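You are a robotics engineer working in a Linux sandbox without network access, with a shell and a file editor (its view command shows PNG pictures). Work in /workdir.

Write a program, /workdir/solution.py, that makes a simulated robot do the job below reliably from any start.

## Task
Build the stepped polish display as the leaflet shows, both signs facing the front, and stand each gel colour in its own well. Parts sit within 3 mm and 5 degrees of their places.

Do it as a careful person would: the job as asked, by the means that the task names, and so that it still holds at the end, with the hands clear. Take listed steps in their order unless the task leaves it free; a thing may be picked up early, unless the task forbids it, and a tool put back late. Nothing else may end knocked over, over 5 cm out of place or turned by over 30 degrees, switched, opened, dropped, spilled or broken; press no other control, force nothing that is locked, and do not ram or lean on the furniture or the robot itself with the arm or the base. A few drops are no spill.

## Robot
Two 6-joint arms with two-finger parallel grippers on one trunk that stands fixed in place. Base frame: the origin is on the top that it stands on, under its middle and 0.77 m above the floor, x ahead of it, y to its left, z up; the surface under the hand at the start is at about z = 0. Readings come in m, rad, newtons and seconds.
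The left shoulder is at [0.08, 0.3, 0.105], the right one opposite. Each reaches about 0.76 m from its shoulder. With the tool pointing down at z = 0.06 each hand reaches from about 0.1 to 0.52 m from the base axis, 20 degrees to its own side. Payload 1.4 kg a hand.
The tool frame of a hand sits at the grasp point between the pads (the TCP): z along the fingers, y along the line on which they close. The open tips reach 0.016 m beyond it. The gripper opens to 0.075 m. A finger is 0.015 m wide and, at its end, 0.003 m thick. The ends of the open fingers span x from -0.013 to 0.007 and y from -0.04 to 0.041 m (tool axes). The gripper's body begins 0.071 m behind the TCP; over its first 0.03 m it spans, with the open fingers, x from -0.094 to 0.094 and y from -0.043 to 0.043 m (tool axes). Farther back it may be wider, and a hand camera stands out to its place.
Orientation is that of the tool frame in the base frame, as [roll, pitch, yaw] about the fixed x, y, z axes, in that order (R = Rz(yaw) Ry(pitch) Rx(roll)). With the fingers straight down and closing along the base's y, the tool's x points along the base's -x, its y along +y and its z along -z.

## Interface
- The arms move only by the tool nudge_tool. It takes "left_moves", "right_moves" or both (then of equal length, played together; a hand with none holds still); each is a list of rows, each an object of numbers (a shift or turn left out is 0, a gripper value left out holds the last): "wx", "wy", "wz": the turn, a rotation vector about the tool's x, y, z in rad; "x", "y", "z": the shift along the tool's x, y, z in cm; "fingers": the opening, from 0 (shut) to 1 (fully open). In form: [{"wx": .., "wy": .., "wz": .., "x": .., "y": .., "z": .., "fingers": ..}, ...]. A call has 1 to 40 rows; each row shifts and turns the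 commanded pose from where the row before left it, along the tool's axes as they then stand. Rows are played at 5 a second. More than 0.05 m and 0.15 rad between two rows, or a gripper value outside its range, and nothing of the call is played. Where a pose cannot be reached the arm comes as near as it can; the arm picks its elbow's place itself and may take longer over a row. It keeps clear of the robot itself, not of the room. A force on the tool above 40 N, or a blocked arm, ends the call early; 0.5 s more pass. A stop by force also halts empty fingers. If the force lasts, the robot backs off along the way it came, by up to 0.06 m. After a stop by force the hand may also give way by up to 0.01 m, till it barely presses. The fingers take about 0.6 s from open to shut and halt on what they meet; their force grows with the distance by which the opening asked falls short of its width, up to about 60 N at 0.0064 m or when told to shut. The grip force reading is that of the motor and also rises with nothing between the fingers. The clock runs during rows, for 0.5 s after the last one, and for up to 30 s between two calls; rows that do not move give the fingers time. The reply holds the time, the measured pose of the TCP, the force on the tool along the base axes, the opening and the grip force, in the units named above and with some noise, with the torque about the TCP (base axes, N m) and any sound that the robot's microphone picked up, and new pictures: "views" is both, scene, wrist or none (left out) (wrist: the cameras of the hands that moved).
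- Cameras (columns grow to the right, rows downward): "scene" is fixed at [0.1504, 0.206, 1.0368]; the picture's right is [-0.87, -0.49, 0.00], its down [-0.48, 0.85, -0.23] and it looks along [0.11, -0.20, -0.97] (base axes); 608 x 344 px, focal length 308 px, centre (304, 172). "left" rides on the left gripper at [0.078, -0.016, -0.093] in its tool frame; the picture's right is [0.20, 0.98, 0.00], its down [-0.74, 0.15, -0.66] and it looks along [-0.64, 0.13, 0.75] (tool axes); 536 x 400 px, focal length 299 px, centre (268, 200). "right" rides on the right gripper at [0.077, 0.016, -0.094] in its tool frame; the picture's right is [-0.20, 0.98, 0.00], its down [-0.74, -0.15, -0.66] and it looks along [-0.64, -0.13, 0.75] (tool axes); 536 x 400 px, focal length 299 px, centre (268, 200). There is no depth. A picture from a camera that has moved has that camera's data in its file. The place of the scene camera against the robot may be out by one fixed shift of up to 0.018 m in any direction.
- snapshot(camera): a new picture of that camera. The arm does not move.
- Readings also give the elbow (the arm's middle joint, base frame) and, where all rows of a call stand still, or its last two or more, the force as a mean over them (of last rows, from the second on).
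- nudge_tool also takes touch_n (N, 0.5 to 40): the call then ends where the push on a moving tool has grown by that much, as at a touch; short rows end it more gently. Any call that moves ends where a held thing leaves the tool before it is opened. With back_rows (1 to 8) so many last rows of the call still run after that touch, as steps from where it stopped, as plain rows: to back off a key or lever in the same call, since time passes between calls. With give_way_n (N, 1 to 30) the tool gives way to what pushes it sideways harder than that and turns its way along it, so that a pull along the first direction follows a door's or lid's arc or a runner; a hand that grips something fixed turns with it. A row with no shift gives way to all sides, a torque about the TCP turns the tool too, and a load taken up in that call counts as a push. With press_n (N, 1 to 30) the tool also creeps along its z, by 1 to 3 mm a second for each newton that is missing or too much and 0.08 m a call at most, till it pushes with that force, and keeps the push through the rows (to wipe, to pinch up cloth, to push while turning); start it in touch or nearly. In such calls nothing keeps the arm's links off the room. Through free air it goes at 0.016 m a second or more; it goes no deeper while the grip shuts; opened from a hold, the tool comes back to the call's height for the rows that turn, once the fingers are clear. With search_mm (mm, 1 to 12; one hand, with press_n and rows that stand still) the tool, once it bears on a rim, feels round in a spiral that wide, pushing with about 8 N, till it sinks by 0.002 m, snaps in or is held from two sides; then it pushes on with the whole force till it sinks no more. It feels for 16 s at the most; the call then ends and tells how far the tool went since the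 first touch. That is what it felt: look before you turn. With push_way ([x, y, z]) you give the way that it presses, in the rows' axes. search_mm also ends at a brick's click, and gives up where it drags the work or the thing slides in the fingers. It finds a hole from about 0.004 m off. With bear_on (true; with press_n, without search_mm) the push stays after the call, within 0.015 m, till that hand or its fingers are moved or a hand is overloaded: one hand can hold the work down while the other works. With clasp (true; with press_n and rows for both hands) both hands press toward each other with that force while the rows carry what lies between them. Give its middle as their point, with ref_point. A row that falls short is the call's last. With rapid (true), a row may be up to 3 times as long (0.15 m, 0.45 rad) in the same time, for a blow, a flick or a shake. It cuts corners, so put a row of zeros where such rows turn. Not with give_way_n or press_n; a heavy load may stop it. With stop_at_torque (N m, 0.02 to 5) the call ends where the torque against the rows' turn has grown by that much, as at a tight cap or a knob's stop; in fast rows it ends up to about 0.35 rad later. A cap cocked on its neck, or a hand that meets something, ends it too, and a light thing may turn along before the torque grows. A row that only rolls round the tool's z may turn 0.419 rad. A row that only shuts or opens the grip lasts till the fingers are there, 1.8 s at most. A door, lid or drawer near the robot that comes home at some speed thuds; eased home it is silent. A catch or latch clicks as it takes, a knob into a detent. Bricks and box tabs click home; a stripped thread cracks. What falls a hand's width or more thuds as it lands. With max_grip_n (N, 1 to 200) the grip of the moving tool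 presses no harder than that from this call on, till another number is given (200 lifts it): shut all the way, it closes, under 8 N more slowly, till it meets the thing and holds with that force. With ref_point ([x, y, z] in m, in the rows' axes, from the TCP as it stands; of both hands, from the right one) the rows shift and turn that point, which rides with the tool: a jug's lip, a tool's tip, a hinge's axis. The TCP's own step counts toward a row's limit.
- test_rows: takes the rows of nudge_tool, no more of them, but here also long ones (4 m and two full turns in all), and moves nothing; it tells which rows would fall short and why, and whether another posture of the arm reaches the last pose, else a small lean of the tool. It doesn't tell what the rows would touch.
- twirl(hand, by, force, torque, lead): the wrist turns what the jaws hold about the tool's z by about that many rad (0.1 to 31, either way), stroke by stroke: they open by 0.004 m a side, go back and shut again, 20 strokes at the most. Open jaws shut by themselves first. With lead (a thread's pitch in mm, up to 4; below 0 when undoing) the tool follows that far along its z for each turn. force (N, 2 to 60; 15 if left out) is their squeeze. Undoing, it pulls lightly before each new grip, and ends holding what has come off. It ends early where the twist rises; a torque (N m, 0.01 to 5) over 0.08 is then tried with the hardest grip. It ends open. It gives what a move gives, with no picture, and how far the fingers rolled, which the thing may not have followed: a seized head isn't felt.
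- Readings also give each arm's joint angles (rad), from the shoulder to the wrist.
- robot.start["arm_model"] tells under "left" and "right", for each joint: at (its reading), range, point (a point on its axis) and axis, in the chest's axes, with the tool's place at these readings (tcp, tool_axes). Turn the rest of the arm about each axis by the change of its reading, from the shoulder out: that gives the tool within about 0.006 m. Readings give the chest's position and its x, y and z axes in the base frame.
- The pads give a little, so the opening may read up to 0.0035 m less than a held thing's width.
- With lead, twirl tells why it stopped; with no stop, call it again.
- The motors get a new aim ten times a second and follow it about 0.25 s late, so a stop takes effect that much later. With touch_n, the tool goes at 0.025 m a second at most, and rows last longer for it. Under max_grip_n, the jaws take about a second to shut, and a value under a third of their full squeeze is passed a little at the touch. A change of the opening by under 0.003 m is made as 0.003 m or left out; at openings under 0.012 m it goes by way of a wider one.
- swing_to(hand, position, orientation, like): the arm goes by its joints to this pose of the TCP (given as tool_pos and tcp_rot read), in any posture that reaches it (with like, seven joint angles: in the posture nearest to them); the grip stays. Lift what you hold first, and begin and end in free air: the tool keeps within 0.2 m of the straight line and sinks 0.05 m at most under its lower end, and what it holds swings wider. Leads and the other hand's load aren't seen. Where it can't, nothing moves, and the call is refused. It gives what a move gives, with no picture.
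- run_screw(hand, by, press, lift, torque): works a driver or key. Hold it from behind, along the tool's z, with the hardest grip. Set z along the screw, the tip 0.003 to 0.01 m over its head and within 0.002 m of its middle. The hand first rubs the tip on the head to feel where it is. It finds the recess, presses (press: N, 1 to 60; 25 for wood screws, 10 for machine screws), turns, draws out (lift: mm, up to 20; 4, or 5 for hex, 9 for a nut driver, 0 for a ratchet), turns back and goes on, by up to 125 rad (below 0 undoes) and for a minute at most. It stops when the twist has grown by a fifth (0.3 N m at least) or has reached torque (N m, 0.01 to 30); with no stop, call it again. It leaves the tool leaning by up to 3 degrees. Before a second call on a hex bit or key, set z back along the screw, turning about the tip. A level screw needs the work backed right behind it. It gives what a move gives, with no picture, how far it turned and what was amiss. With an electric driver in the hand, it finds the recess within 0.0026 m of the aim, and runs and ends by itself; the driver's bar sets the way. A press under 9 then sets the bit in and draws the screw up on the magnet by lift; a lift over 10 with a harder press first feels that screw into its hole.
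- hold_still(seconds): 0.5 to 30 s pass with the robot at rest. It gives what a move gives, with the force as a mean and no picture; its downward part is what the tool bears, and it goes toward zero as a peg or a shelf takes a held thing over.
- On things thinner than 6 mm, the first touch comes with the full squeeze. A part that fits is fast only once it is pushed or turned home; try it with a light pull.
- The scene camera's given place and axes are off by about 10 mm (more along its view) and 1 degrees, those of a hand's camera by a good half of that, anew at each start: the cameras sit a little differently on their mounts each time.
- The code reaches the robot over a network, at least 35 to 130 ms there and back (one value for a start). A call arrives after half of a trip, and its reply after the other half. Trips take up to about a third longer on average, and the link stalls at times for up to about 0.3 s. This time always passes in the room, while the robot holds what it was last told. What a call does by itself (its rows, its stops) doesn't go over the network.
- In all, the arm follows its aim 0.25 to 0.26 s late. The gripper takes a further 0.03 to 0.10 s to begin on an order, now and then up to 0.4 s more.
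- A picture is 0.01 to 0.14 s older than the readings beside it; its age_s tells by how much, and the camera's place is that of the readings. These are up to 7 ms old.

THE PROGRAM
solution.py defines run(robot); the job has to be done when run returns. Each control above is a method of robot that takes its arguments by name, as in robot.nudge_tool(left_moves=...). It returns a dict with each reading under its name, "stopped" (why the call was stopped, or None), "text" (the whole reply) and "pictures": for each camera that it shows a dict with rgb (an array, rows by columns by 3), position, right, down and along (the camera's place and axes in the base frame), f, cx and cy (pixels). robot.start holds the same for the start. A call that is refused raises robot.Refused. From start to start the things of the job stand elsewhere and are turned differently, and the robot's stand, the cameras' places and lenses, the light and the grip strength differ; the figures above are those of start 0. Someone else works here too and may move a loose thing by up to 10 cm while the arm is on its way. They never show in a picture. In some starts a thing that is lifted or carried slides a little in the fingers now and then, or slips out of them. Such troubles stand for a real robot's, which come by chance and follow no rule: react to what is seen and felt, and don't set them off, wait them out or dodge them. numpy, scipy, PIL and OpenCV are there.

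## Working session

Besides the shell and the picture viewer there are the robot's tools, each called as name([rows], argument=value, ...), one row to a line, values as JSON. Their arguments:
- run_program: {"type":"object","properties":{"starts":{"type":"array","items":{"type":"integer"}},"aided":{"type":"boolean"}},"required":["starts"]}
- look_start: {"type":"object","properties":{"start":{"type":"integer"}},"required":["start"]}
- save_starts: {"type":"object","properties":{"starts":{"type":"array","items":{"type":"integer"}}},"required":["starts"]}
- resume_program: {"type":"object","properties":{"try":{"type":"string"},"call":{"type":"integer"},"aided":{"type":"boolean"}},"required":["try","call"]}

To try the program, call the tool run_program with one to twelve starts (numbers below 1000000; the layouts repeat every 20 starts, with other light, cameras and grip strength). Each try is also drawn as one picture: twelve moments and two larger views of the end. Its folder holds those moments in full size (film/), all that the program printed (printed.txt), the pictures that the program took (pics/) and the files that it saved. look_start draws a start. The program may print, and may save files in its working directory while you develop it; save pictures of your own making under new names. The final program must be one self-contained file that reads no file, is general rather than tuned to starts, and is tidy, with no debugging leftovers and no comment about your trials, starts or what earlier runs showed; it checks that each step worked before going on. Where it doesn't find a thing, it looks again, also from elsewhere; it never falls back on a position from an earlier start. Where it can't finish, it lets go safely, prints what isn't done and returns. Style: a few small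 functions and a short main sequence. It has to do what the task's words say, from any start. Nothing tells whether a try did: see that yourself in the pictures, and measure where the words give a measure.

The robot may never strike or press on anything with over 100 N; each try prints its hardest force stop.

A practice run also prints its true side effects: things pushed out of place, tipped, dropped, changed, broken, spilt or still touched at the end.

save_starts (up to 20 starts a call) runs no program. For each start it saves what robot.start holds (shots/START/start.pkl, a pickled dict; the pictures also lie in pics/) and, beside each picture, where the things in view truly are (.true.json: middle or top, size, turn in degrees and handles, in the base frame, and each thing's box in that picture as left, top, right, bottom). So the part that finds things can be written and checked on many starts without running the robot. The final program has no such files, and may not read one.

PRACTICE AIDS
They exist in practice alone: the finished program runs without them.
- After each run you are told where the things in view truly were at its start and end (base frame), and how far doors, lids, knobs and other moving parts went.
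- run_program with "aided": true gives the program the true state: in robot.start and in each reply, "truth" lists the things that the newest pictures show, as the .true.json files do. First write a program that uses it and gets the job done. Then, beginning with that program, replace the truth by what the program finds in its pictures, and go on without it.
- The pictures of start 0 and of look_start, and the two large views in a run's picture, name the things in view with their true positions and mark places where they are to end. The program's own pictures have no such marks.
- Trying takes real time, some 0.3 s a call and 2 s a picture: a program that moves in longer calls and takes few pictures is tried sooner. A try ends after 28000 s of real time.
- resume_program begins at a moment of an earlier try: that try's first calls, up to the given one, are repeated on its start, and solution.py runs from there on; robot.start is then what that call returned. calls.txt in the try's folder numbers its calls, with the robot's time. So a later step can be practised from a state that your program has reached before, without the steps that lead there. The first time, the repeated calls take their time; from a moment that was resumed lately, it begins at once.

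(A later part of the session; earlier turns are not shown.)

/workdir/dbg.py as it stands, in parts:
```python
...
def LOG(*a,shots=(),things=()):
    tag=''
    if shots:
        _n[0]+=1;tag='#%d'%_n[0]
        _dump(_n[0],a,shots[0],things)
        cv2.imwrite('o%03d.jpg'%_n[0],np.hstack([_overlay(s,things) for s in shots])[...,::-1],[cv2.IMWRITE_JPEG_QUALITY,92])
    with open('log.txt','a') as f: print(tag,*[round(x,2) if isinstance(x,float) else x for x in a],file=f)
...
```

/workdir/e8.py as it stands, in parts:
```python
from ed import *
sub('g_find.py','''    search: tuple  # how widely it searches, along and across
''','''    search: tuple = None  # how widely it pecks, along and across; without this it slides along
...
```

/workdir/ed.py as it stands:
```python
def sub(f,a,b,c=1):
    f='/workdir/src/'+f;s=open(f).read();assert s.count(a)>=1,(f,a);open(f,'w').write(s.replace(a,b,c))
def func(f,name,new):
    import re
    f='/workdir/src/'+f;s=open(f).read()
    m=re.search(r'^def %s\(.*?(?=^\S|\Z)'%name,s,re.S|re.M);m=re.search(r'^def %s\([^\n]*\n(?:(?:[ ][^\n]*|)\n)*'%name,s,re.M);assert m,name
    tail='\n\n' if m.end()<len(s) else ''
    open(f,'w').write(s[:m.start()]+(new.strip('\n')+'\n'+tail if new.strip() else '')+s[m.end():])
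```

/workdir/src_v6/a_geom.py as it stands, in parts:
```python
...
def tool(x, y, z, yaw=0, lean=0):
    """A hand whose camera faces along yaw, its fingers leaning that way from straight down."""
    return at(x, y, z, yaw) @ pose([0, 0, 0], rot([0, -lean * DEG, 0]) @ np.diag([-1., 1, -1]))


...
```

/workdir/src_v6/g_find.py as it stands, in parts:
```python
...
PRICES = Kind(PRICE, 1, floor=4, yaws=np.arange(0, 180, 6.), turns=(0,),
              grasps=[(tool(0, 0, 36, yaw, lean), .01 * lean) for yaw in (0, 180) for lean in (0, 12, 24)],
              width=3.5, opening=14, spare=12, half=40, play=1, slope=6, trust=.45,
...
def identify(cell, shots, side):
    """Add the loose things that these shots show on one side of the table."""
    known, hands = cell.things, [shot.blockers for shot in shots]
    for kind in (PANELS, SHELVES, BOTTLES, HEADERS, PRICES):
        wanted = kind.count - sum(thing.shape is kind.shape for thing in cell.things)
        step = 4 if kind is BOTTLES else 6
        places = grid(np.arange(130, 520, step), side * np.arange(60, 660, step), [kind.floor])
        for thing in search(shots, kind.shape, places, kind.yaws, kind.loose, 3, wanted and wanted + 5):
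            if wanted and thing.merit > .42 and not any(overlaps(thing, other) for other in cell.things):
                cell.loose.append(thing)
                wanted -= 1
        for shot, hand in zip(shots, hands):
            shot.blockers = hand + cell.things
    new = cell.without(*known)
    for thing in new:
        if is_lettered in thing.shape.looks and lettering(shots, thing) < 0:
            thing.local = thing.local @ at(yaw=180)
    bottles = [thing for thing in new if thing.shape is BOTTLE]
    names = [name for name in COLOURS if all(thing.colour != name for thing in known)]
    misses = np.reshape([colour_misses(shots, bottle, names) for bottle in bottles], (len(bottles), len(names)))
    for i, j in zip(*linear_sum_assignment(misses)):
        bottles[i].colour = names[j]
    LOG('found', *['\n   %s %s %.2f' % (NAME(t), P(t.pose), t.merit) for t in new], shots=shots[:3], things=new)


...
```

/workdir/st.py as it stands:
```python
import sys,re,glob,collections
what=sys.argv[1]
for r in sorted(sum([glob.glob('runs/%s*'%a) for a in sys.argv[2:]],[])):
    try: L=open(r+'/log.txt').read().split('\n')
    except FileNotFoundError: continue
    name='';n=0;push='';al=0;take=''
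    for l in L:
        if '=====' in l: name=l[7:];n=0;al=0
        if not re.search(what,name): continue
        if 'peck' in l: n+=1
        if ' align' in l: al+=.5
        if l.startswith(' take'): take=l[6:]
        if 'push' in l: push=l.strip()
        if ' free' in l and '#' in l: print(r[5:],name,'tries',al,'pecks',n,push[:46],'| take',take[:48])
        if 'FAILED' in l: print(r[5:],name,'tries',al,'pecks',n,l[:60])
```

```bash
cd /workdir && grep -h "sits .*sign" runs/044*/log.txt runs/040*/log.txt runs/037*/log.txt | python3 -c "
import sys,re
o={}
for l in sys.stdin:
    w=l.split();o.setdefault(w[1],[]).append((w[3],w[4],l.split(']')[1].strip()))
for k,v in o.items(): print(k,' '.join('%s/%s/%s'%x for x in v))
"; grep -h " read " runs/044*/log.txt runs/040*/log.txt runs/037*/log.txt | awk '{printf "%s/%s/%s ", $(NF-2),$(NF-1),$NF}'; echo; python3 st.py 'header' 044; python3 st.py 'panel|shelf|price' 044
```

```text
header 0.92/158/-0.13 0.8/297/2.51 0.98/143/-0.1 0.83/289/1.8 1.0/147/-0.18 0.8/307/1.47 0.99/168/-0.2 1.0/307/0.55 0.99/108/0.17 0.92/151/-0.14 0.82/298/2.54 0.8/154/-0.13 0.83/293/0.55 0.95/165/-0.23 0.81/300/2.57 0.97/135/-0.2 0.84/288/1.61 1.0/145/-0.18 0.81/297/1.27 0.95/163/-0.16 0.81/311/2.36 0.96/155/-0.22 0.97/295/1.47 1.0/99/0.0 0.97/175/-0.22 0.95/300/0.37 1.0/100/0.0 0.97/155/-0.15 0.82/296/1.46 0.97/164/-0.12 0.81/314/2.36 0.97/173/-0.25 0.83/303/2.4 0.97/172/-0.24 0.8/313/0.55 0.99/154/-0.26 0.83/288/-0.36 0.97/142/-0.09 0.83/291/2.36
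price 0.82/70/0.4 0.0/0/0.0 0.92/108/2.62 0.0/0/0.0 0.95/115/2.39 0.9/70/-0.08 0.0/0/0.0 0.88/123/2.62 0.9/70/-0.11 0.0/0/0.0 0.95/120/2.51 0.73/70/0.05 0.0/0/0.0 0.83/139/3.01 0.96/68/-0.13 0.0/0/0.0 0.91/117/2.76 0.86/63/-0.02 0.0/0/0.0 0.93/139/3.03 0.81/70/-0.1 0.0/0/0.0 0.91/139/2.85 0.85/62/-0.21 0.0/0/0.0 0.97/114/2.43 1.0/70/-0.11 0.0/0/0.0 0.93/139/3.0 0.0/0/0.0 0.85/139/3.06 0.98/49/-0.1 0.0/0/0.0 0.87/139/2.75 0.88/64/0.11 0.0/0/0.0 0.76/139/3.11 1.0/70/-0.04 0.0/0/0.0 0.93/119/2.61 0.0/0/0.0 0.94/114/2.3 0.89/64/-0.02 0.0/0/0.0 0.9/138/2.95 0.82/60/-0.22 0.0/0/0.0 0.95/135/2.96 0.97/64/-0.31 0.0/0/0.0 0.83/134/2.66 0.83/64/-0.21 0.0/0/0.0 0.91/139/2.96 0.81/70/0.27 0.0/0/0.0 0.92/105/2.31 0.93/58/0.0 0.0/0/0.0 0.98/126/3.02
0.92/266/4.69 0.97/120/5.45 0.91/266/4.62 0.98/120/3.3 0.92/266/5.45 0.99/119/5.56 0.92/266/4.82 0.97/119/2.05 0.92/266/3.41 0.97/119/3.96 0.91/266/1.94 0.97/119/4.12 0.91/266/5.46 0.97/119/5.75 0.91/266/4.59 0.97/119/3.96 0.91/266/3.21 0.98/119/1.98 0.95/266/5.41 0.98/119/4.14 0.91/266/4.71 0.98/119/1.28 0.92/266/4.16 0.97/119/4.79 0.92/266/5.53 0.97/119/2.67 0.93/266/4.91 0.99/119/5.59 0.91/266/4.67 0.98/119/2.76 0.91/266/3.4 0.98/119/4.06 0.92/266/5.35 0.97/119/4.73 0.92/266/3.83 0.97/119/4.76 
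044_start14 header sign tries 1.5 pecks 10 push [-2.19  1.2   1.05] [-2.19  0.69  0.93] [ | take 3.0 [-0.4   0.38 -0.59 -0.37  0.32  0.13]
044_start15 header sign tries 1.5 pecks 10 push [-4.5  -0.91  2.27] [-4.51 -0.83  0.85] [ | take 3.1 [ 0.9  -0.02  0.92 -0.05 -0.19  0.04]
044_start16 header sign tries 6.5 pecks 38 push [-7.96  1.33  0.46] [-7.95  2.06  0.78] [ | take 3.2 [-0.69 -0.64  0.14 -0.17 -0.02  0.14]
044_start17 header sign tries 1.0 pecks 6 push [-0.4   1.73  4.03] [-0.43  0.3   0.75] [ | take 3.2 [ 0.56  0.55 -0.19 -0.08  0.02  0.01]
044_start18 header sign tries 1.5 pecks 30 push [4.71 0.58 0.98] [ 4.71  0.91 -0.37] [1.3 | take 3.0 [ 0.44  0.51  0.47  0.1  -0.19 -0.11]
044_start19 header sign tries 3.0 pecks 36 push [-0.77 -0.53  1.57] [-0.76 -1.32  0.56] [ | take 3.1 [-0.03 -0.4   0.1  -0.38  0.18 -0.04]
044_start14 left side panel tries 1.0 pecks 2 push [-1.31 -0.17  0.6 ] [-0.12 -0.16  0.84] [ | take 5.4 [-0.78 -0.49 -0.08 -0.   -0.07 -0.07]
044_start14 right side panel tries 1.0 pecks 2 push [-0.76  0.02  0.86] [0.34 0.02 0.99] [-0. | take 5.4 [-1.17 -0.48  0.16 -0.07 -0.17  0.12]
044_start14 front shelf tries 1.0 pecks 2 push [0.27 1.76 0.75] [ 0.28  1.65 -0.26] [-0. | take 41.7 [ 0.58 -0.09 -0.35  0.17  0.34  0.07]
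044_start14 middle shelf tries 1.0 pecks 2 push [2.42 1.25 0.82] [2.43 1.63 0.84] [-0.3   | take 41.7 [ 2.27  0.55 -0.23  0.06  0.15  0.3 ]
044_start14 back shelf tries 1.0 pecks 2 push [1.46 1.64 1.15] [1.46 1.45 0.49] [-0.8 - | take 41.7 [-0.15  0.09  0.44 -0.28  0.23 -0.01]
044_start14 price sign tries 1.0 pecks 2 push [2.41 1.05 0.9 ] [2.41 0.44 1.05] [-0.6 - | take 3.0 [ 0.04  0.37 -0.35 -0.06 -0.02  0.14]
044_start15 left side panel tries 1.0 pecks 2 push [-0.5   1.28  0.05] [-0.36  1.28  1.16] [ | take 5.5 [ 0.39  0.23 -0.56  0.2  -0.34 -0.11]
044_start15 left side panel tries 1.0 pecks 2  FAILED complete the left side panel does not sit in its pla
044_start15 left side panel tries 1.0 pecks 2 push [ 1.39  1.85 -1.04] [ 1.04  1.85 -0.88] [ | take 5.5 [-0.39 -1.08 -0.8   0.27  0.05 -0.21]
044_start15 left side panel tries 1.0 pecks 2  FAILED complete the left side panel does not sit in its pla
044_start15 left side panel tries 1.0 pecks 2 push [ 0.27  2.46 -1.08] [ 0.36  2.46 -1.14] [ | take 5.5 [ 0.05 -1.07  0.14 -0.12  0.03  0.17]
044_start15 right side panel tries 1.0 pecks 2 push [0.15 1.12 0.02] [0.52 1.12 0.45] [-0.5   | take 5.5 [-0.27  0.56 -0.05 -0.01 -0.54  0.08]
044_start15 right side panel tries 1.0 pecks 2  FAILED complete the right side panel does not sit in its pl
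044_start15 right side panel tries 1.0 pecks 2 push [-1.01  1.29  0.29] [0.22 1.3  1.07] [-0. | take 5.5 [ 0.69  0.08  0.61  0.18  0.03 -0.04]
044_start15 front shelf tries 1.0 pecks 2 push [-0.9   2.22 -0.18] [-0.9   1.28  0.37] [ | take 41.8 [ 0.17  0.39  0.24 -0.07  0.09 -0.03]
044_start15 middle shelf tries 1.0 pecks 2 push [-0.09  2.34 -0.57] [-0.09  2.49 -0.5 ] [ | take 41.8 [-0.06  0.23  1.01  0.19  0.1  -0.13]
044_start15 back shelf tries 1.5 pecks 3 push [ 1.07  1.57 -1.16] [ 1.07  2.06 -0.73] [ | take 41.8 [-0.79  0.58 -0.33  0.07 -0.18  0.05]
044_start15 price sign tries 1.0 pecks 2 push [2.33 0.51 4.31] [2.33 0.49 3.63] [-0.4   | take 3.1 [-0.12  0.45  1.23 -0.    0.18 -0.32]
044_start16 left side panel tries 1.0 pecks 2 push [-0.78  1.29  0.73] [-0.44  1.29  1.01] [ | take 5.6 [-0.6  -0.09  0.87 -0.04 -0.24 -0.05]
044_start16 right side panel tries 1.0 pecks 2 push [-1.22  4.3  -0.81] [-0.18  4.31 -1.33] [ | take 5.6 [-0.37 -0.17  0.93  0.    0.   -0.13]
044_start16 front shelf tries 1.5 pecks 3 push [-0.68 -0.26  1.57] [-0.67  1.22  1.12] [ | take 41.6 [-0.03  0.   -0.85 -0.09  0.12  0.21]
044_start16 middle shelf tries 1.0 pecks 2 push [ 1.66 -0.08 -0.05] [1.66 0.13 0.4 ] [ 0. | take 41.6 [ 0.45 -0.01  0.48  0.    0.06  0.02]
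044_start16 back shelf tries 1.0 pecks 2 push [ 1.05 -0.12  0.17] [1.05 0.   0.25] [ 0. | take 41.6 [ 0.04  0.03 -0.52  0.02 -0.08 -0.17]
044_start16 price sign tries 1.0 pecks 2 push [ 1.48 -0.34  0.38] [1.48 0.01 0.57] [-0. | take 3.2 [-0.25  0.68 -0.35 -0.11 -0.07  0.08]
044_start17 left side panel tries 1.0 pecks 2 push [-0.74  1.45  1.68] [-0.2   1.45  1.23] [ | take 5.5 [ 0.15 -0.71  0.54 -0.04  0.03 -0.22]
044_start17 right side panel tries 1.0 pecks 2 push [0.19 7.2  4.24] [ 0.64  7.29 -0.95] [-4. | take 5.5 [ 0.25 -0.38  0.92 -0.06 -0.12 -0.05]
044_start17 front shelf tries 2.0 pecks 5 push [-0.71  2.69  1.37] [-0.7   2.08  1.6 ] [ | take 41.8 [-0.49 -0.04  1.04 -0.22  0.1   0.01]
044_start17 middle shelf tries 1.5 pecks 3 push [0.54 0.95 0.36] [0.54 0.92 0.03] [0.2 0. | take 41.8 [-0.01  0.25 -0.15 -0.04  0.03 -0.11]
044_start17 back shelf tries 1.5 pecks 4 push [0.35 1.42 0.38] [0.35 0.72 0.28] [ 0.3 - | take 41.8 [ 0.61  0.03 -0.13 -0.05 -0.03 -0.09]
044_start17 price sign tries 1.0 pecks 2 push [-0.38  1.    0.21] [-0.37  0.78  0.62] [ | take 3.2 [-0.76  0.71 -0.29 -0.02 -0.23  0.04]
044_start18 left side panel tries 1.0 pecks 2 push [-1.24  0.27  0.79] [-0.06  0.28  0.8 ] [ | take 5.3 [-0.96  0.15 -0.49 -0.02 -0.04 -0.12]
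044_start18 left side panel tries 1.0 pecks 2  FAILED complete the left side panel does not sit in its pla
044_start18 left side panel tries 1.5 pecks 3 push [0.16 1.48 1.41] [-0.48  1.48  0.83] [-1. | take 5.3 [-0.19 -1.03  0.07  0.19 -0.09 -0.35]
044_start18 right side panel tries 1.5 pecks 3 push [-0.97  0.83  0.44] [0.73 0.84 0.54] [ 0. | take 5.3 [-0.4  -0.92  1.21  0.31  0.11  0.05]
044_start18 front shelf tries 0 pecks 0  FAILED complete the left arm did not get there: stopped in 
044_start18 front shelf tries 1.5 pecks 4 push [-2.   -0.88  1.05] [-2.   -0.84  1.61] [ | take 41.8 [ 0.38  0.16 -0.34  0.06  0.17 -0.27]
044_start18 middle shelf tries 1.0 pecks 2 push [-0.35  0.87  0.5 ] [-0.35  0.47 -0.15] [ | take 41.8 [ 0.77  0.36  0.51 -0.36  0.1  -0.08]
044_start18 back shelf tries 1.0 pecks 2 push [-0.89 -0.32  0.43] [-0.89 -0.05 -0.16] [ | take 41.8 [-0.27  0.74 -0.2   0.38  0.01 -0.12]
044_start18 price sign tries 3.5 pecks 12 push [ 0.27 -1.21  1.09] [ 0.27 -0.83  0.93] [ | take 3.0 [-0.58 -0.09 -1.22 -0.25  0.27  0.08]
044_start19 left side panel tries 1.0 pecks 2 push [-1.03 -0.4   0.66] [-0.93 -0.4   1.16] [ | take 5.4 [-0.7  -0.28  0.6  -0.22 -0.44 -0.24]
044_start19 right side panel tries 1.0 pecks 2 push [-1.41  1.18 -0.01] [ 0.21  1.19 -0.13] [ | take 5.4 [ 0.6  -0.18  1.56 -0.12  0.03 -0.14]
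044_start19 front shelf tries 2.0 pecks 5 push [-0.38  0.53  3.23] [-0.36  0.39  0.44] [ | take 41.7 [-0.    0.08  0.16  0.01  0.07  0.02]
044_start19 middle shelf tries 1.0 pecks 2 push [0.7  0.77 0.5 ] [0.7  0.48 0.8 ] [-0.4   | take 41.7 [ 0.73 -0.21 -0.65  0.09  0.01 -0.25]
044_start19 back shelf tries 3.0 pecks 9 push [ 2.41 -0.91  0.69] [ 2.41 -0.39  0.45] [ | take 41.7 [ 0.47 -0.32  0.08 -0.09 -0.09  0.01]
044_start19 price sign tries 2.0 pecks 6 push [-0.69 -0.02  0.5 ] [-0.69  0.22  1.31] [ | take 3.1 [ 0.07 -0.09 -0.75 -0.21  0.02  0.02]
```

```bash
cd /workdir && for s in 16 18 19; do echo == $s; awk '/===== header/{f=1} /===== price/{f=0} f' runs/044_start$s/log.txt | grep -E "peck|push|seen|watch|   is|sits" | sed 's/  */ /g' | cut -c1-95 ; done
```

```text
== 16
#56 watch [-2.44 -0.04 0.4 -0. -0.29 -0.13] [1.0, 0.82, 0.91, 0.0, 0.98, 0.99, 1.0]
 is [ 0.38 0.1 51.2 -0.64 -0.77 0.1 ]
#59 watch [-1.83 0.27 -0.11 -0. -0.07 -0.1 ] [1.0, 0.79, 0.93, 0.0, 0.98, 0.98, 0.99]
 is [ 1.84 -5.63 36.43 -0.61 -2.18 0.09]
 peck 1 30 [-0.05 -3.63 -4.44] [-0.01 -4. ] [ 0.1 0.9 -0.4]
 peck -1 30 [ 0.16 -3.88 -3.16] [-0.05 -4. ] [ 0.7 0.2 -0.1]
 peck 1 20 [-1.6 0.63 -0.08] [0. 0.] [1.4 0.7 1. ]
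#62 watch [-0.98 1.52 -0.12 -0. -0.11 -0.05] [1.0, 0.76, 0.82, 0.0, 0.97, 0.99, 0.97]
 seen [-0.33 -2.56 0.48]
 peck 1 20 [-1.34 0.29 0.42] [-0. -0.37] [0.5 0.5 1.4]
 peck 1 20 [-1.15 0.6 0.35] [0. 0.77] [0.8 0.3 1.2]
#65 watch [-1.73 0.78 -0.06 -0. -0.15 -0.13] [1.0, 0.78, 0.86, 0.0, 0.98, 0.99, 0.98]
 seen [-0.39 -1.62 0.55]
 peck 1 20 [-1.61 -1.24 0.63] [-0. -0.75] [1.6 1.4 2.3]
 peck 1 20 [-0.99 -0.36 0.3 ] [0. 0.19] [1.2 1.1 0.9]
#68 watch [-3.29 -0.98 0.15 -0. -0.17 -0.1 ] [1.0, 0.77, 0.84, 0.0, 0.98, 0.99, 0.98]
 seen [-0.47 -2.17 0.54]
 peck 1 20 [-0.78 0.62 0.44] [0. 0.66] [0.5 1.7 0.3]
 peck 1 20 [-0.43 -0.5 0.21] [-0. -1.29] [1.2 0.4 0. ]
#71 watch [-1.01 1.26 -0.2 -0. -0.19 -0.18] [1.0, 0.78, 0.87, 0.0, 0.98, 0.97, 0.97]
 seen [-0.37 -1.58 0.51]
 peck 1 20 [-0.69 1.69 0.03] [0. 1.28] [1.3 0.7 0.3]
 peck 1 20 [-0.64 0.1 0.29] [-0. -0.53] [0.8 0.2 1.4]
#74 watch [-2.86 -0.48 -0.06 -0. -0.16 -0.01] [1.0, 0.74, 0.87, 0.0, 0.99, 0.97, 0.97]
 seen [-0.38 -1.7 0.46]
 peck 1 20 [-0.16 -0.5 0.32] [-0. -0.62] [0.9 0.7 0.8]
 peck 1 20 [-0.6 1.39 0.37] [0.01 1.56] [1.2 0.6 1.9]
#77 watch [-3.28 -0.99 -0.05 0. -0.18 0.06] [1.0, 0.72, 0.86, 0.0, 0.98, 0.97, 0.98]
 seen [-0.41 -1.74 0.45]
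 peck 1 20 [-0.53 -1.05 0.01] [-0.01 -1.73] [2.2 0.9 1.7]
 peck 1 20 [-1.52 -0.12 0.34] [0. 0.95] [1.2 0.6 1.8]
#80 watch [-1.25 1.39 -0.22 -0. -0.16 -0.04] [1.0, 0.73, 0.87, 0.0, 0.96, 0.97, 0.96]
 seen [-0.35 -1.4 0.5 ]
 peck 1 20 [-1.03 0.37 0.21] [0. 0.42] [0.5 0.3 1. ]
 peck 1 20 [-0.48 -1.63 0.36] [-0.01 -1.67] [ 0.8 -0.5 1.5]
#83 watch [-2.21 0.21 -0.11 -0. -0.14 -0.12] [1.0, 0.79, 0.81, 0.0, 0.99, 0.97, 0.97]
 seen [-0.45 -2.74 0.49]
 peck 1 20 [-1.1 1.5 0.28] [0.01 2.1 ] [0.7 0.4 0.6]
#86 watch [-1.82 -0.01 0.14 0. -0.11 0.24] [1.0, 0.82, 0.92, 0.0, 0.99, 0.98, 0.99]
 is [-3.19 -2.89 50.04 0.15 -0.35 0.12]
#89 watch [-1. 1.36 -0.12 -0.01 -0.12 -0.29] [1.0, 0.84, 0.93, 0.0, 0.99, 0.99, 0.98]
 is [ 1.01 -3.93 39.3 -0.09 -1.78 -0.5 ]
 peck 1 30 [-0.25 -3.96 -3.86] [-0.03 -4. ] [ 1.1 -0.1 0.4]
 peck -1 30 [-0.22 -4.99 -3.36] [-0.25 -4. ] [0. 0.6 0.6]
 peck 1 20 [-1.46 -0.87 0.07] [0. 0.] [ 1.1 -0.1 1.3]
#92 watch [-2.96 -0.61 0.02 0. -0.14 0.05] [1.0, 0.75, 0.78, 0.0, 0.99, 0.97, 0.97]
 seen [-0.48 -4.52 0.61]
 peck 1 20 [-0.85 -1.79 0.29] [-0. -0.53] [1. 0.2 0.7]
 peck 1 20 [ 0.06 1.99 -3.03] [0.01 1.1 ] [ 1.6 -0.1 1. ]
 peck -1 20 [-0.86 2.22 -3.42] [0.02 1.99] [1. 1.4 0.3]
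 peck 1 10 [-0.86 1.19 0.05] [0.02 2.03] [-0.2 -1. -0.9]
 peck 1 10 [-1.07 1.21 -0.61] [-1.38 2.04] [-0.5 -0.8 -1.4]
 peck 1 10 [-2.24 1.22 -0.13] [-2.78 2.05] [-0.9 -0.8 -1.5]
 peck 1 10 [-2.94 1.06 -0.31] [-4.18 2.07] [-0.9 -1.1 -1.9]
 peck 1 10 [-5.36 1.04 -0.22] [-5.58 2.08] [-0.4 -0.2 -1.2]
 peck 1 10 [-6.24 1.05 -0.03] [-6.98 2.09] [-1.5 -0.4 -0.8]
 peck 1 10 [-7.82 0.99 -0.14] [-8.38 2.1 ] [ 1.1 -0.1 -0.9]
 peck 1 10 [-9.62 1.11 -0.2 ] [-9.78 2.11] [-0.6 0.2 -0.7]
 peck 1 10 [-10.85 0.93 -0.28] [-10.98 2.12] [-0.3 -0.6 0.1]
 peck 1 10 [-10.46 1.32 -0.17] [-9.58 2.11] [ 0.2 -0.1 0.9]
 peck 1 10 [-9.58 2.19 -0.15] [-8.18 2.1 ] [0.5 0.3 0.1]
 peck 1 10 [-8.5 2.27 -0.84] [-6.78 2.09] [-0.9 0.4 0.8]
 peck 1 10 [-6.14 2.53 -3.36] [-5.38 2.07] [ 0.7 0.9 -1. ]
 peck -1 10 [-6.99 1.16 -3.62] [-6.14 2.53] [3. 1.6 1.3]
 push [-7.96 1.33 0.46] [-7.95 2.06 0.78] [-0.2 0.6 0.3]
 sits header sign 1.0 147 0.21 [-0. 0. -0.01 0.23 0. 0.01] -0.18 
== 18
#81 watch [-1.73 1.23 -0.21 -0. -0.54 -0.23] [1.0, 0.82, 0.91, 0.0, 0.99, 0.97, 0.98]
 is [-4.5 1.82 34.37 -0.79 -1.14 -0.46]
#84 watch [-1.63 0.25 0.07 -0. -0.12 -0.07] [1.0, 0.79, 0.82, 0.0, 0.98, 0.97, 0.99]
 is [-0.61 -2.79 34.85 -0.2 -2.46 -0.27]
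 peck 1 30 [-0.76 -4.76 -3.2 ] [-0. -4.] [1.3 0.4 0.3]
 peck -1 30 [-0.84 -4.51 -4.78] [-0.76 -4. ] [1.6 0.5 0.1]
 peck 1 20 [-2.55 -1.77 -0.45] [0. 0.] [1.2 1.4 1.2]
#87 watch [-2.65 -0.7 0.48 0. -0.07 0.03] [1.0, 0.68, 0.81, 0.0, 0.99, 0.97, 0.98]
 seen [-0.51 -4.14 0.63]
 peck 1 20 [-1.11 -1.66 -0.1 ] [-0. -0.37] [-0.7 -3. -2.3]
 peck 1 20 [ 0.13 0.37 -3.31] [0. 0.77] [0.5 0.9 0.6]
 peck -1 20 [-1.54 0.76 -4.17] [0. 0.37] [ 0.8 0.9 -0.4]
 peck 1 10 [-1.66 -0.49 0.21] [0. 0.28] [1. 0.1 0.9]
 peck 1 10 [-1.76 -0.68 0.21] [-1.4 0.28] [-0.1 -0.2 0.2]
 peck 1 10 [-1.76 -0.48 0.11] [-2.8 0.28] [-0.5 -0.6 -0.8]
 peck 1 10 [-3.68 -0.59 0.42] [-4.2 0.28] [0.7 0.1 0.1]
 peck 1 10 [-4.79 -0.67 0.23] [-5.6 0.28] [-0.2 -0.3 0. ]
 peck 1 10 [-7.8 -0.17 0.2 ] [-7. 0.28] [-1.7 -0.6 -0.1]
 peck 1 10 [-8.99 -0.57 0.07] [-8.4 0.28] [-0.8 -0.4 -0.1]
 peck 1 10 [-9.79 -0.49 0.26] [-9.8 0.28] [-1.2 -0.3 -1.1]
 peck 1 10 [-11.3 -0.49 0.07] [-11. 0.29] [-0.3 -0.8 -0.4]
 peck 1 10 [-10.8 0.49 -0.01] [-9.6 0.28] [0. 1. 0.4]
 peck 1 10 [-10.59 0.6 0.15] [-8.2 0.28] [1.1 1.2 1.3]
 peck 1 10 [-9.24 1.08 0.25] [-6.8 0.28] [0.1 0.3 0.3]
 peck 1 10 [-8.38 0.79 0.35] [-5.4 0.28] [-0.8 1.3 0.9]
 peck 1 10 [-6.37 1.09 0.16] [-4. 0.28] [-0.1 0.7 0.1]
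 peck 1 10 [-5.37 0.99 0.28] [-2.6 0.28] [ 0.3 1.4 -0.1]
 peck 1 10 [-4.01 0.49 0.18] [-1.2 0.28] [ 0.7 -0.1 -0.5]
 peck 1 10 [-2.51 0.59 0.09] [0.2 0.28] [0.3 1. 0. ]
 peck 1 10 [-0.3 0.88 0.2 ] [1.6 0.28] [0.4 0.7 0.6]
 peck 1 10 [0.9 0.88 0.31] [3. 0.27] [0.7 1.5 0. ]
 peck 1 10 [1.1 0.69 0.31] [4.4 0.27] [0.7 1.4 0.5]
 peck 1 10 [3.42 0.78 0.31] [5.8 0.27] [1. 1.5 0.7]
 peck 1 10 [ 5.92 0.9 -1.24] [7.2 0.27] [ 0.6 0.3 -0.6]
 peck 1 10 [ 7.28 0.7 -1.52] [8.6 0.27] [-0.4 0.4 -0.5]
 peck -1 10 [ 5.73 0.79 -2.49] [7.28 0.7 ] [-0.4 0.2 0.7]
 push [4.71 0.58 0.98] [ 4.71 0.91 -0.37] [1.3 0.3 0.9]
 sits header sign 0.92 151 0.14 [ 0. 0.03 -0.01 -0.04 0. -0.04] -0.14 
== 19
#66 watch [-5.59 0.61 -8.56 -0. 0.41 -0.22] [0.99, 0.81, 0.93, 0.0, 0.98, 0.98, 0.99]
 is [-1.18 2.56 36.55 -0.95 0.13 -0.55]
#69 watch [-3.18 0.64 -4.98 -0. -0.35 -0.07] [0.98, 0.79, 0.93, 0.0, 0.98, 0.98, 0.98]
 is [ 0.69 -3.79 39.19 -0.29 -1.61 -0.02]
 peck 1 30 [-1.02 -4.54 -4.57] [ 0.01 -4. ] [ 0.7 -0.1 0.4]
 peck -1 30 [-1.6 -3.85 -3.12] [-1.02 -4. ] [ 0.3 1.1 -0.1]
 peck 1 20 [-2.04 -1.66 0.27] [0. 0.] [0.9 0.9 0.1]
#72 watch [-3.6 0.13 -5.88 -0. -0.15 -0.02] [1.0, 0.73, 0.89, 0.0, 0.99, 0.97, 0.96]
 seen [-0.83 -2.04 0.74]
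 peck 1 20 [ 0.49 -1.47 -4.44] [ 0. -0.37] [0.8 1.1 0. ]
 peck -1 20 [-0.78 -0.85 -2.35] [ 0.01 -1.47] [-1.5 -0.9 -2.9]
 peck 1 10 [-0.97 -0.21 0.74] [ 0. -0.21] [0.9 1.5 1.4]
 peck 1 10 [-2.26 -1.87 0.7 ] [-1.4 -0.21] [-0.7 -0.5 0.8]
 peck 1 10 [-3.08 -1.4 0.83] [-2.8 -0.22] [-2.4 -0.3 -0.4]
 peck 1 10 [-4.19 -1.41 0.73] [-4.2 -0.22] [-1.4 -0.2 -0.5]
 peck 1 10 [-4.76 -1.18 0.71] [-5.6 -0.23] [-0.3 0.1 -1. ]
 peck 1 10 [-6.28 -1.41 0.75] [-7. -0.23] [-0.5 -0.6 -0.8]
 peck 1 10 [-8.49 -1.43 0.66] [-8.4 -0.24] [-0.6 -0.6 0. ]
 peck 1 10 [-9.49 -1.57 0.68] [-9.8 -0.24] [-0.1 -0.9 -0.7]
 peck 1 10 [-11.58 -1.61 0.32] [-11. -0.25] [-1. -0.2 0. ]
 peck 1 10 [-11.18 -1.1 0.32] [-9.6 -0.24] [-0.8 -0.5 0.9]
 peck 1 10 [-10.48 -0.3 0.52] [-8.2 -0.24] [-0.4 1.1 1.2]
 peck 1 10 [-9.6 0.16 0.73] [-6.8 -0.23] [-0.1 0.5 1.5]
 peck 1 10 [-7.81 0.41 0.48] [-5.4 -0.23] [-0.2 0. 0.5]
 peck 1 10 [-6.79 -0.09 0.67] [-4. -0.22] [ 0. -0.2 0.7]
 peck 1 10 [-5.43 -0.17 0.47] [-2.6 -0.22] [0.5 1. 0.9]
 peck 1 10 [-4.56 -0.14 0.43] [-1.2 -0.21] [-0.4 0.2 0.4]
 peck 1 10 [-3.49 -0.03 0.62] [ 0.2 -0.21] [0.6 0. 0.6]
 peck 1 10 [-0.95 -0.07 0.38] [ 1.6 -0.2] [-3.4 -0.6 -1.6]
 peck 1 10 [-0.65 -0.17 0.47] [ 3. -0.2] [ 0. -0.2 1.6]
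 peck 1 10 [ 1.48 -0.03 0.34] [ 4.4 -0.19] [-0.2 0.3 -0.4]
 peck 1 10 [ 2.63 -0.1 0.13] [ 5.8 -0.19] [-1.4 -0.2 -0.8]
 peck 1 10 [ 4.11 -0.18 0.3 ] [ 7.2 -0.18] [-0.1 0. 0.9]
 peck 1 10 [ 5.85 -0.15 0.27] [ 8.6 -0.18] [-0.4 0.6 1.4]
 peck 1 10 [ 5.85 -0.15 0.27] [10. -0.17] [-0.2 0.8 0.5]
#75 watch [ 1.77 1.91 -3.11 0. -0.15 -0.31] [1.0, 0.83, 0.91, 0.0, 0.96, 0.97, 0.99]
 is [-2.13 2.02 50.66 0.59 -0.04 -0.48]
#78 watch [-2.29 0.05 -5.5 0. -0.43 0.02] [1.0, 0.81, 0.91, 0.0, 0.96, 0.96, 0.99]
 is [-0.93 -2.9 39.69 0.11 -1.58 0.28]
 peck 1 30 [-0.17 -4.69 -3.71] [ 0.05 -4. ] [0.6 0.6 0.2]
 peck -1 30 [ 0.74 -4.41 -3.49] [-0.18 -4. ] [0.9 1.8 0.4]
 peck 1 20 [-1.88 -1.05 -0.79] [0. 0.] [0.6 0.6 1. ]
#81 watch [-2.7 0.1 -6.38 -0. -0.08 -0.13] [1.0, 0.77, 0.89, 0.0, 0.96, 0.96, 0.94]
 seen [-0.85 -1.22 0.34]
 peck 1 20 [ 1.12 -1.03 -3.01] [ 0.01 -0.53] [-0.4 -0.5 -1.3]
 peck -1 20 [ 0.65 -1.43 -4. ] [ 0.01 -1.05] [ 0.5 0.9 -0.2]
 peck 1 10 [-0.01 -2.25 -2.1 ] [ 0.01 -0.8 ] [-0.8 -0.3 -1.7]
 peck -1 10 [ 0.05 -1.89 -3. ] [-0.01 -2.25] [ 1.4 0.2 -0.4]
 push [-0.54 -0.47 1.25] [-0.53 -1.2 0.84] [-0.1 1. 0.1]
 push [-0.77 -0.53 1.57] [-0.76 -1.32 0.56] [0.8 0. 1.7]
 sits header sign 0.8 154 0.37 [-0. 0.14 -0.03 0.49 -0. -0.04] -0.13 
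```

```bash
cd /workdir && cat > e9.py <<'E'
from ed import *
sub('g_find.py',"""        bottles[i].colour = names[j]
""","""        bottles[i].colour = names[j]
    LOG('hues', _hues(misses, names)) if bottles else 0
""")
sub('g_find.py',"tool(0, 0, 36, yaw, lean), .01 * lean)","tool(0, 0, 32, yaw, lean), .01 * lean)")
E
python3 e9.py; cat >> dbg.py <<'E'

def _hues(m,names):
    i,j=linear_sum_assignment(m);c=m[i,j].sum();out=[]
    for a,b in zip(i,j):
        n=m.copy();n[a,b]=1e3;p,q=linear_sum_assignment(n)
        out.append('%s %.2f/%.2f%s'%(names[b],m[a,b],min(n[p,q].sum()-c,9),'' if m[a].argmin()==b else '!'+names[m[a].argmin()]))
    return ' '.join(out)
E
./build.sh empty.py
```

```text
(no output)
```

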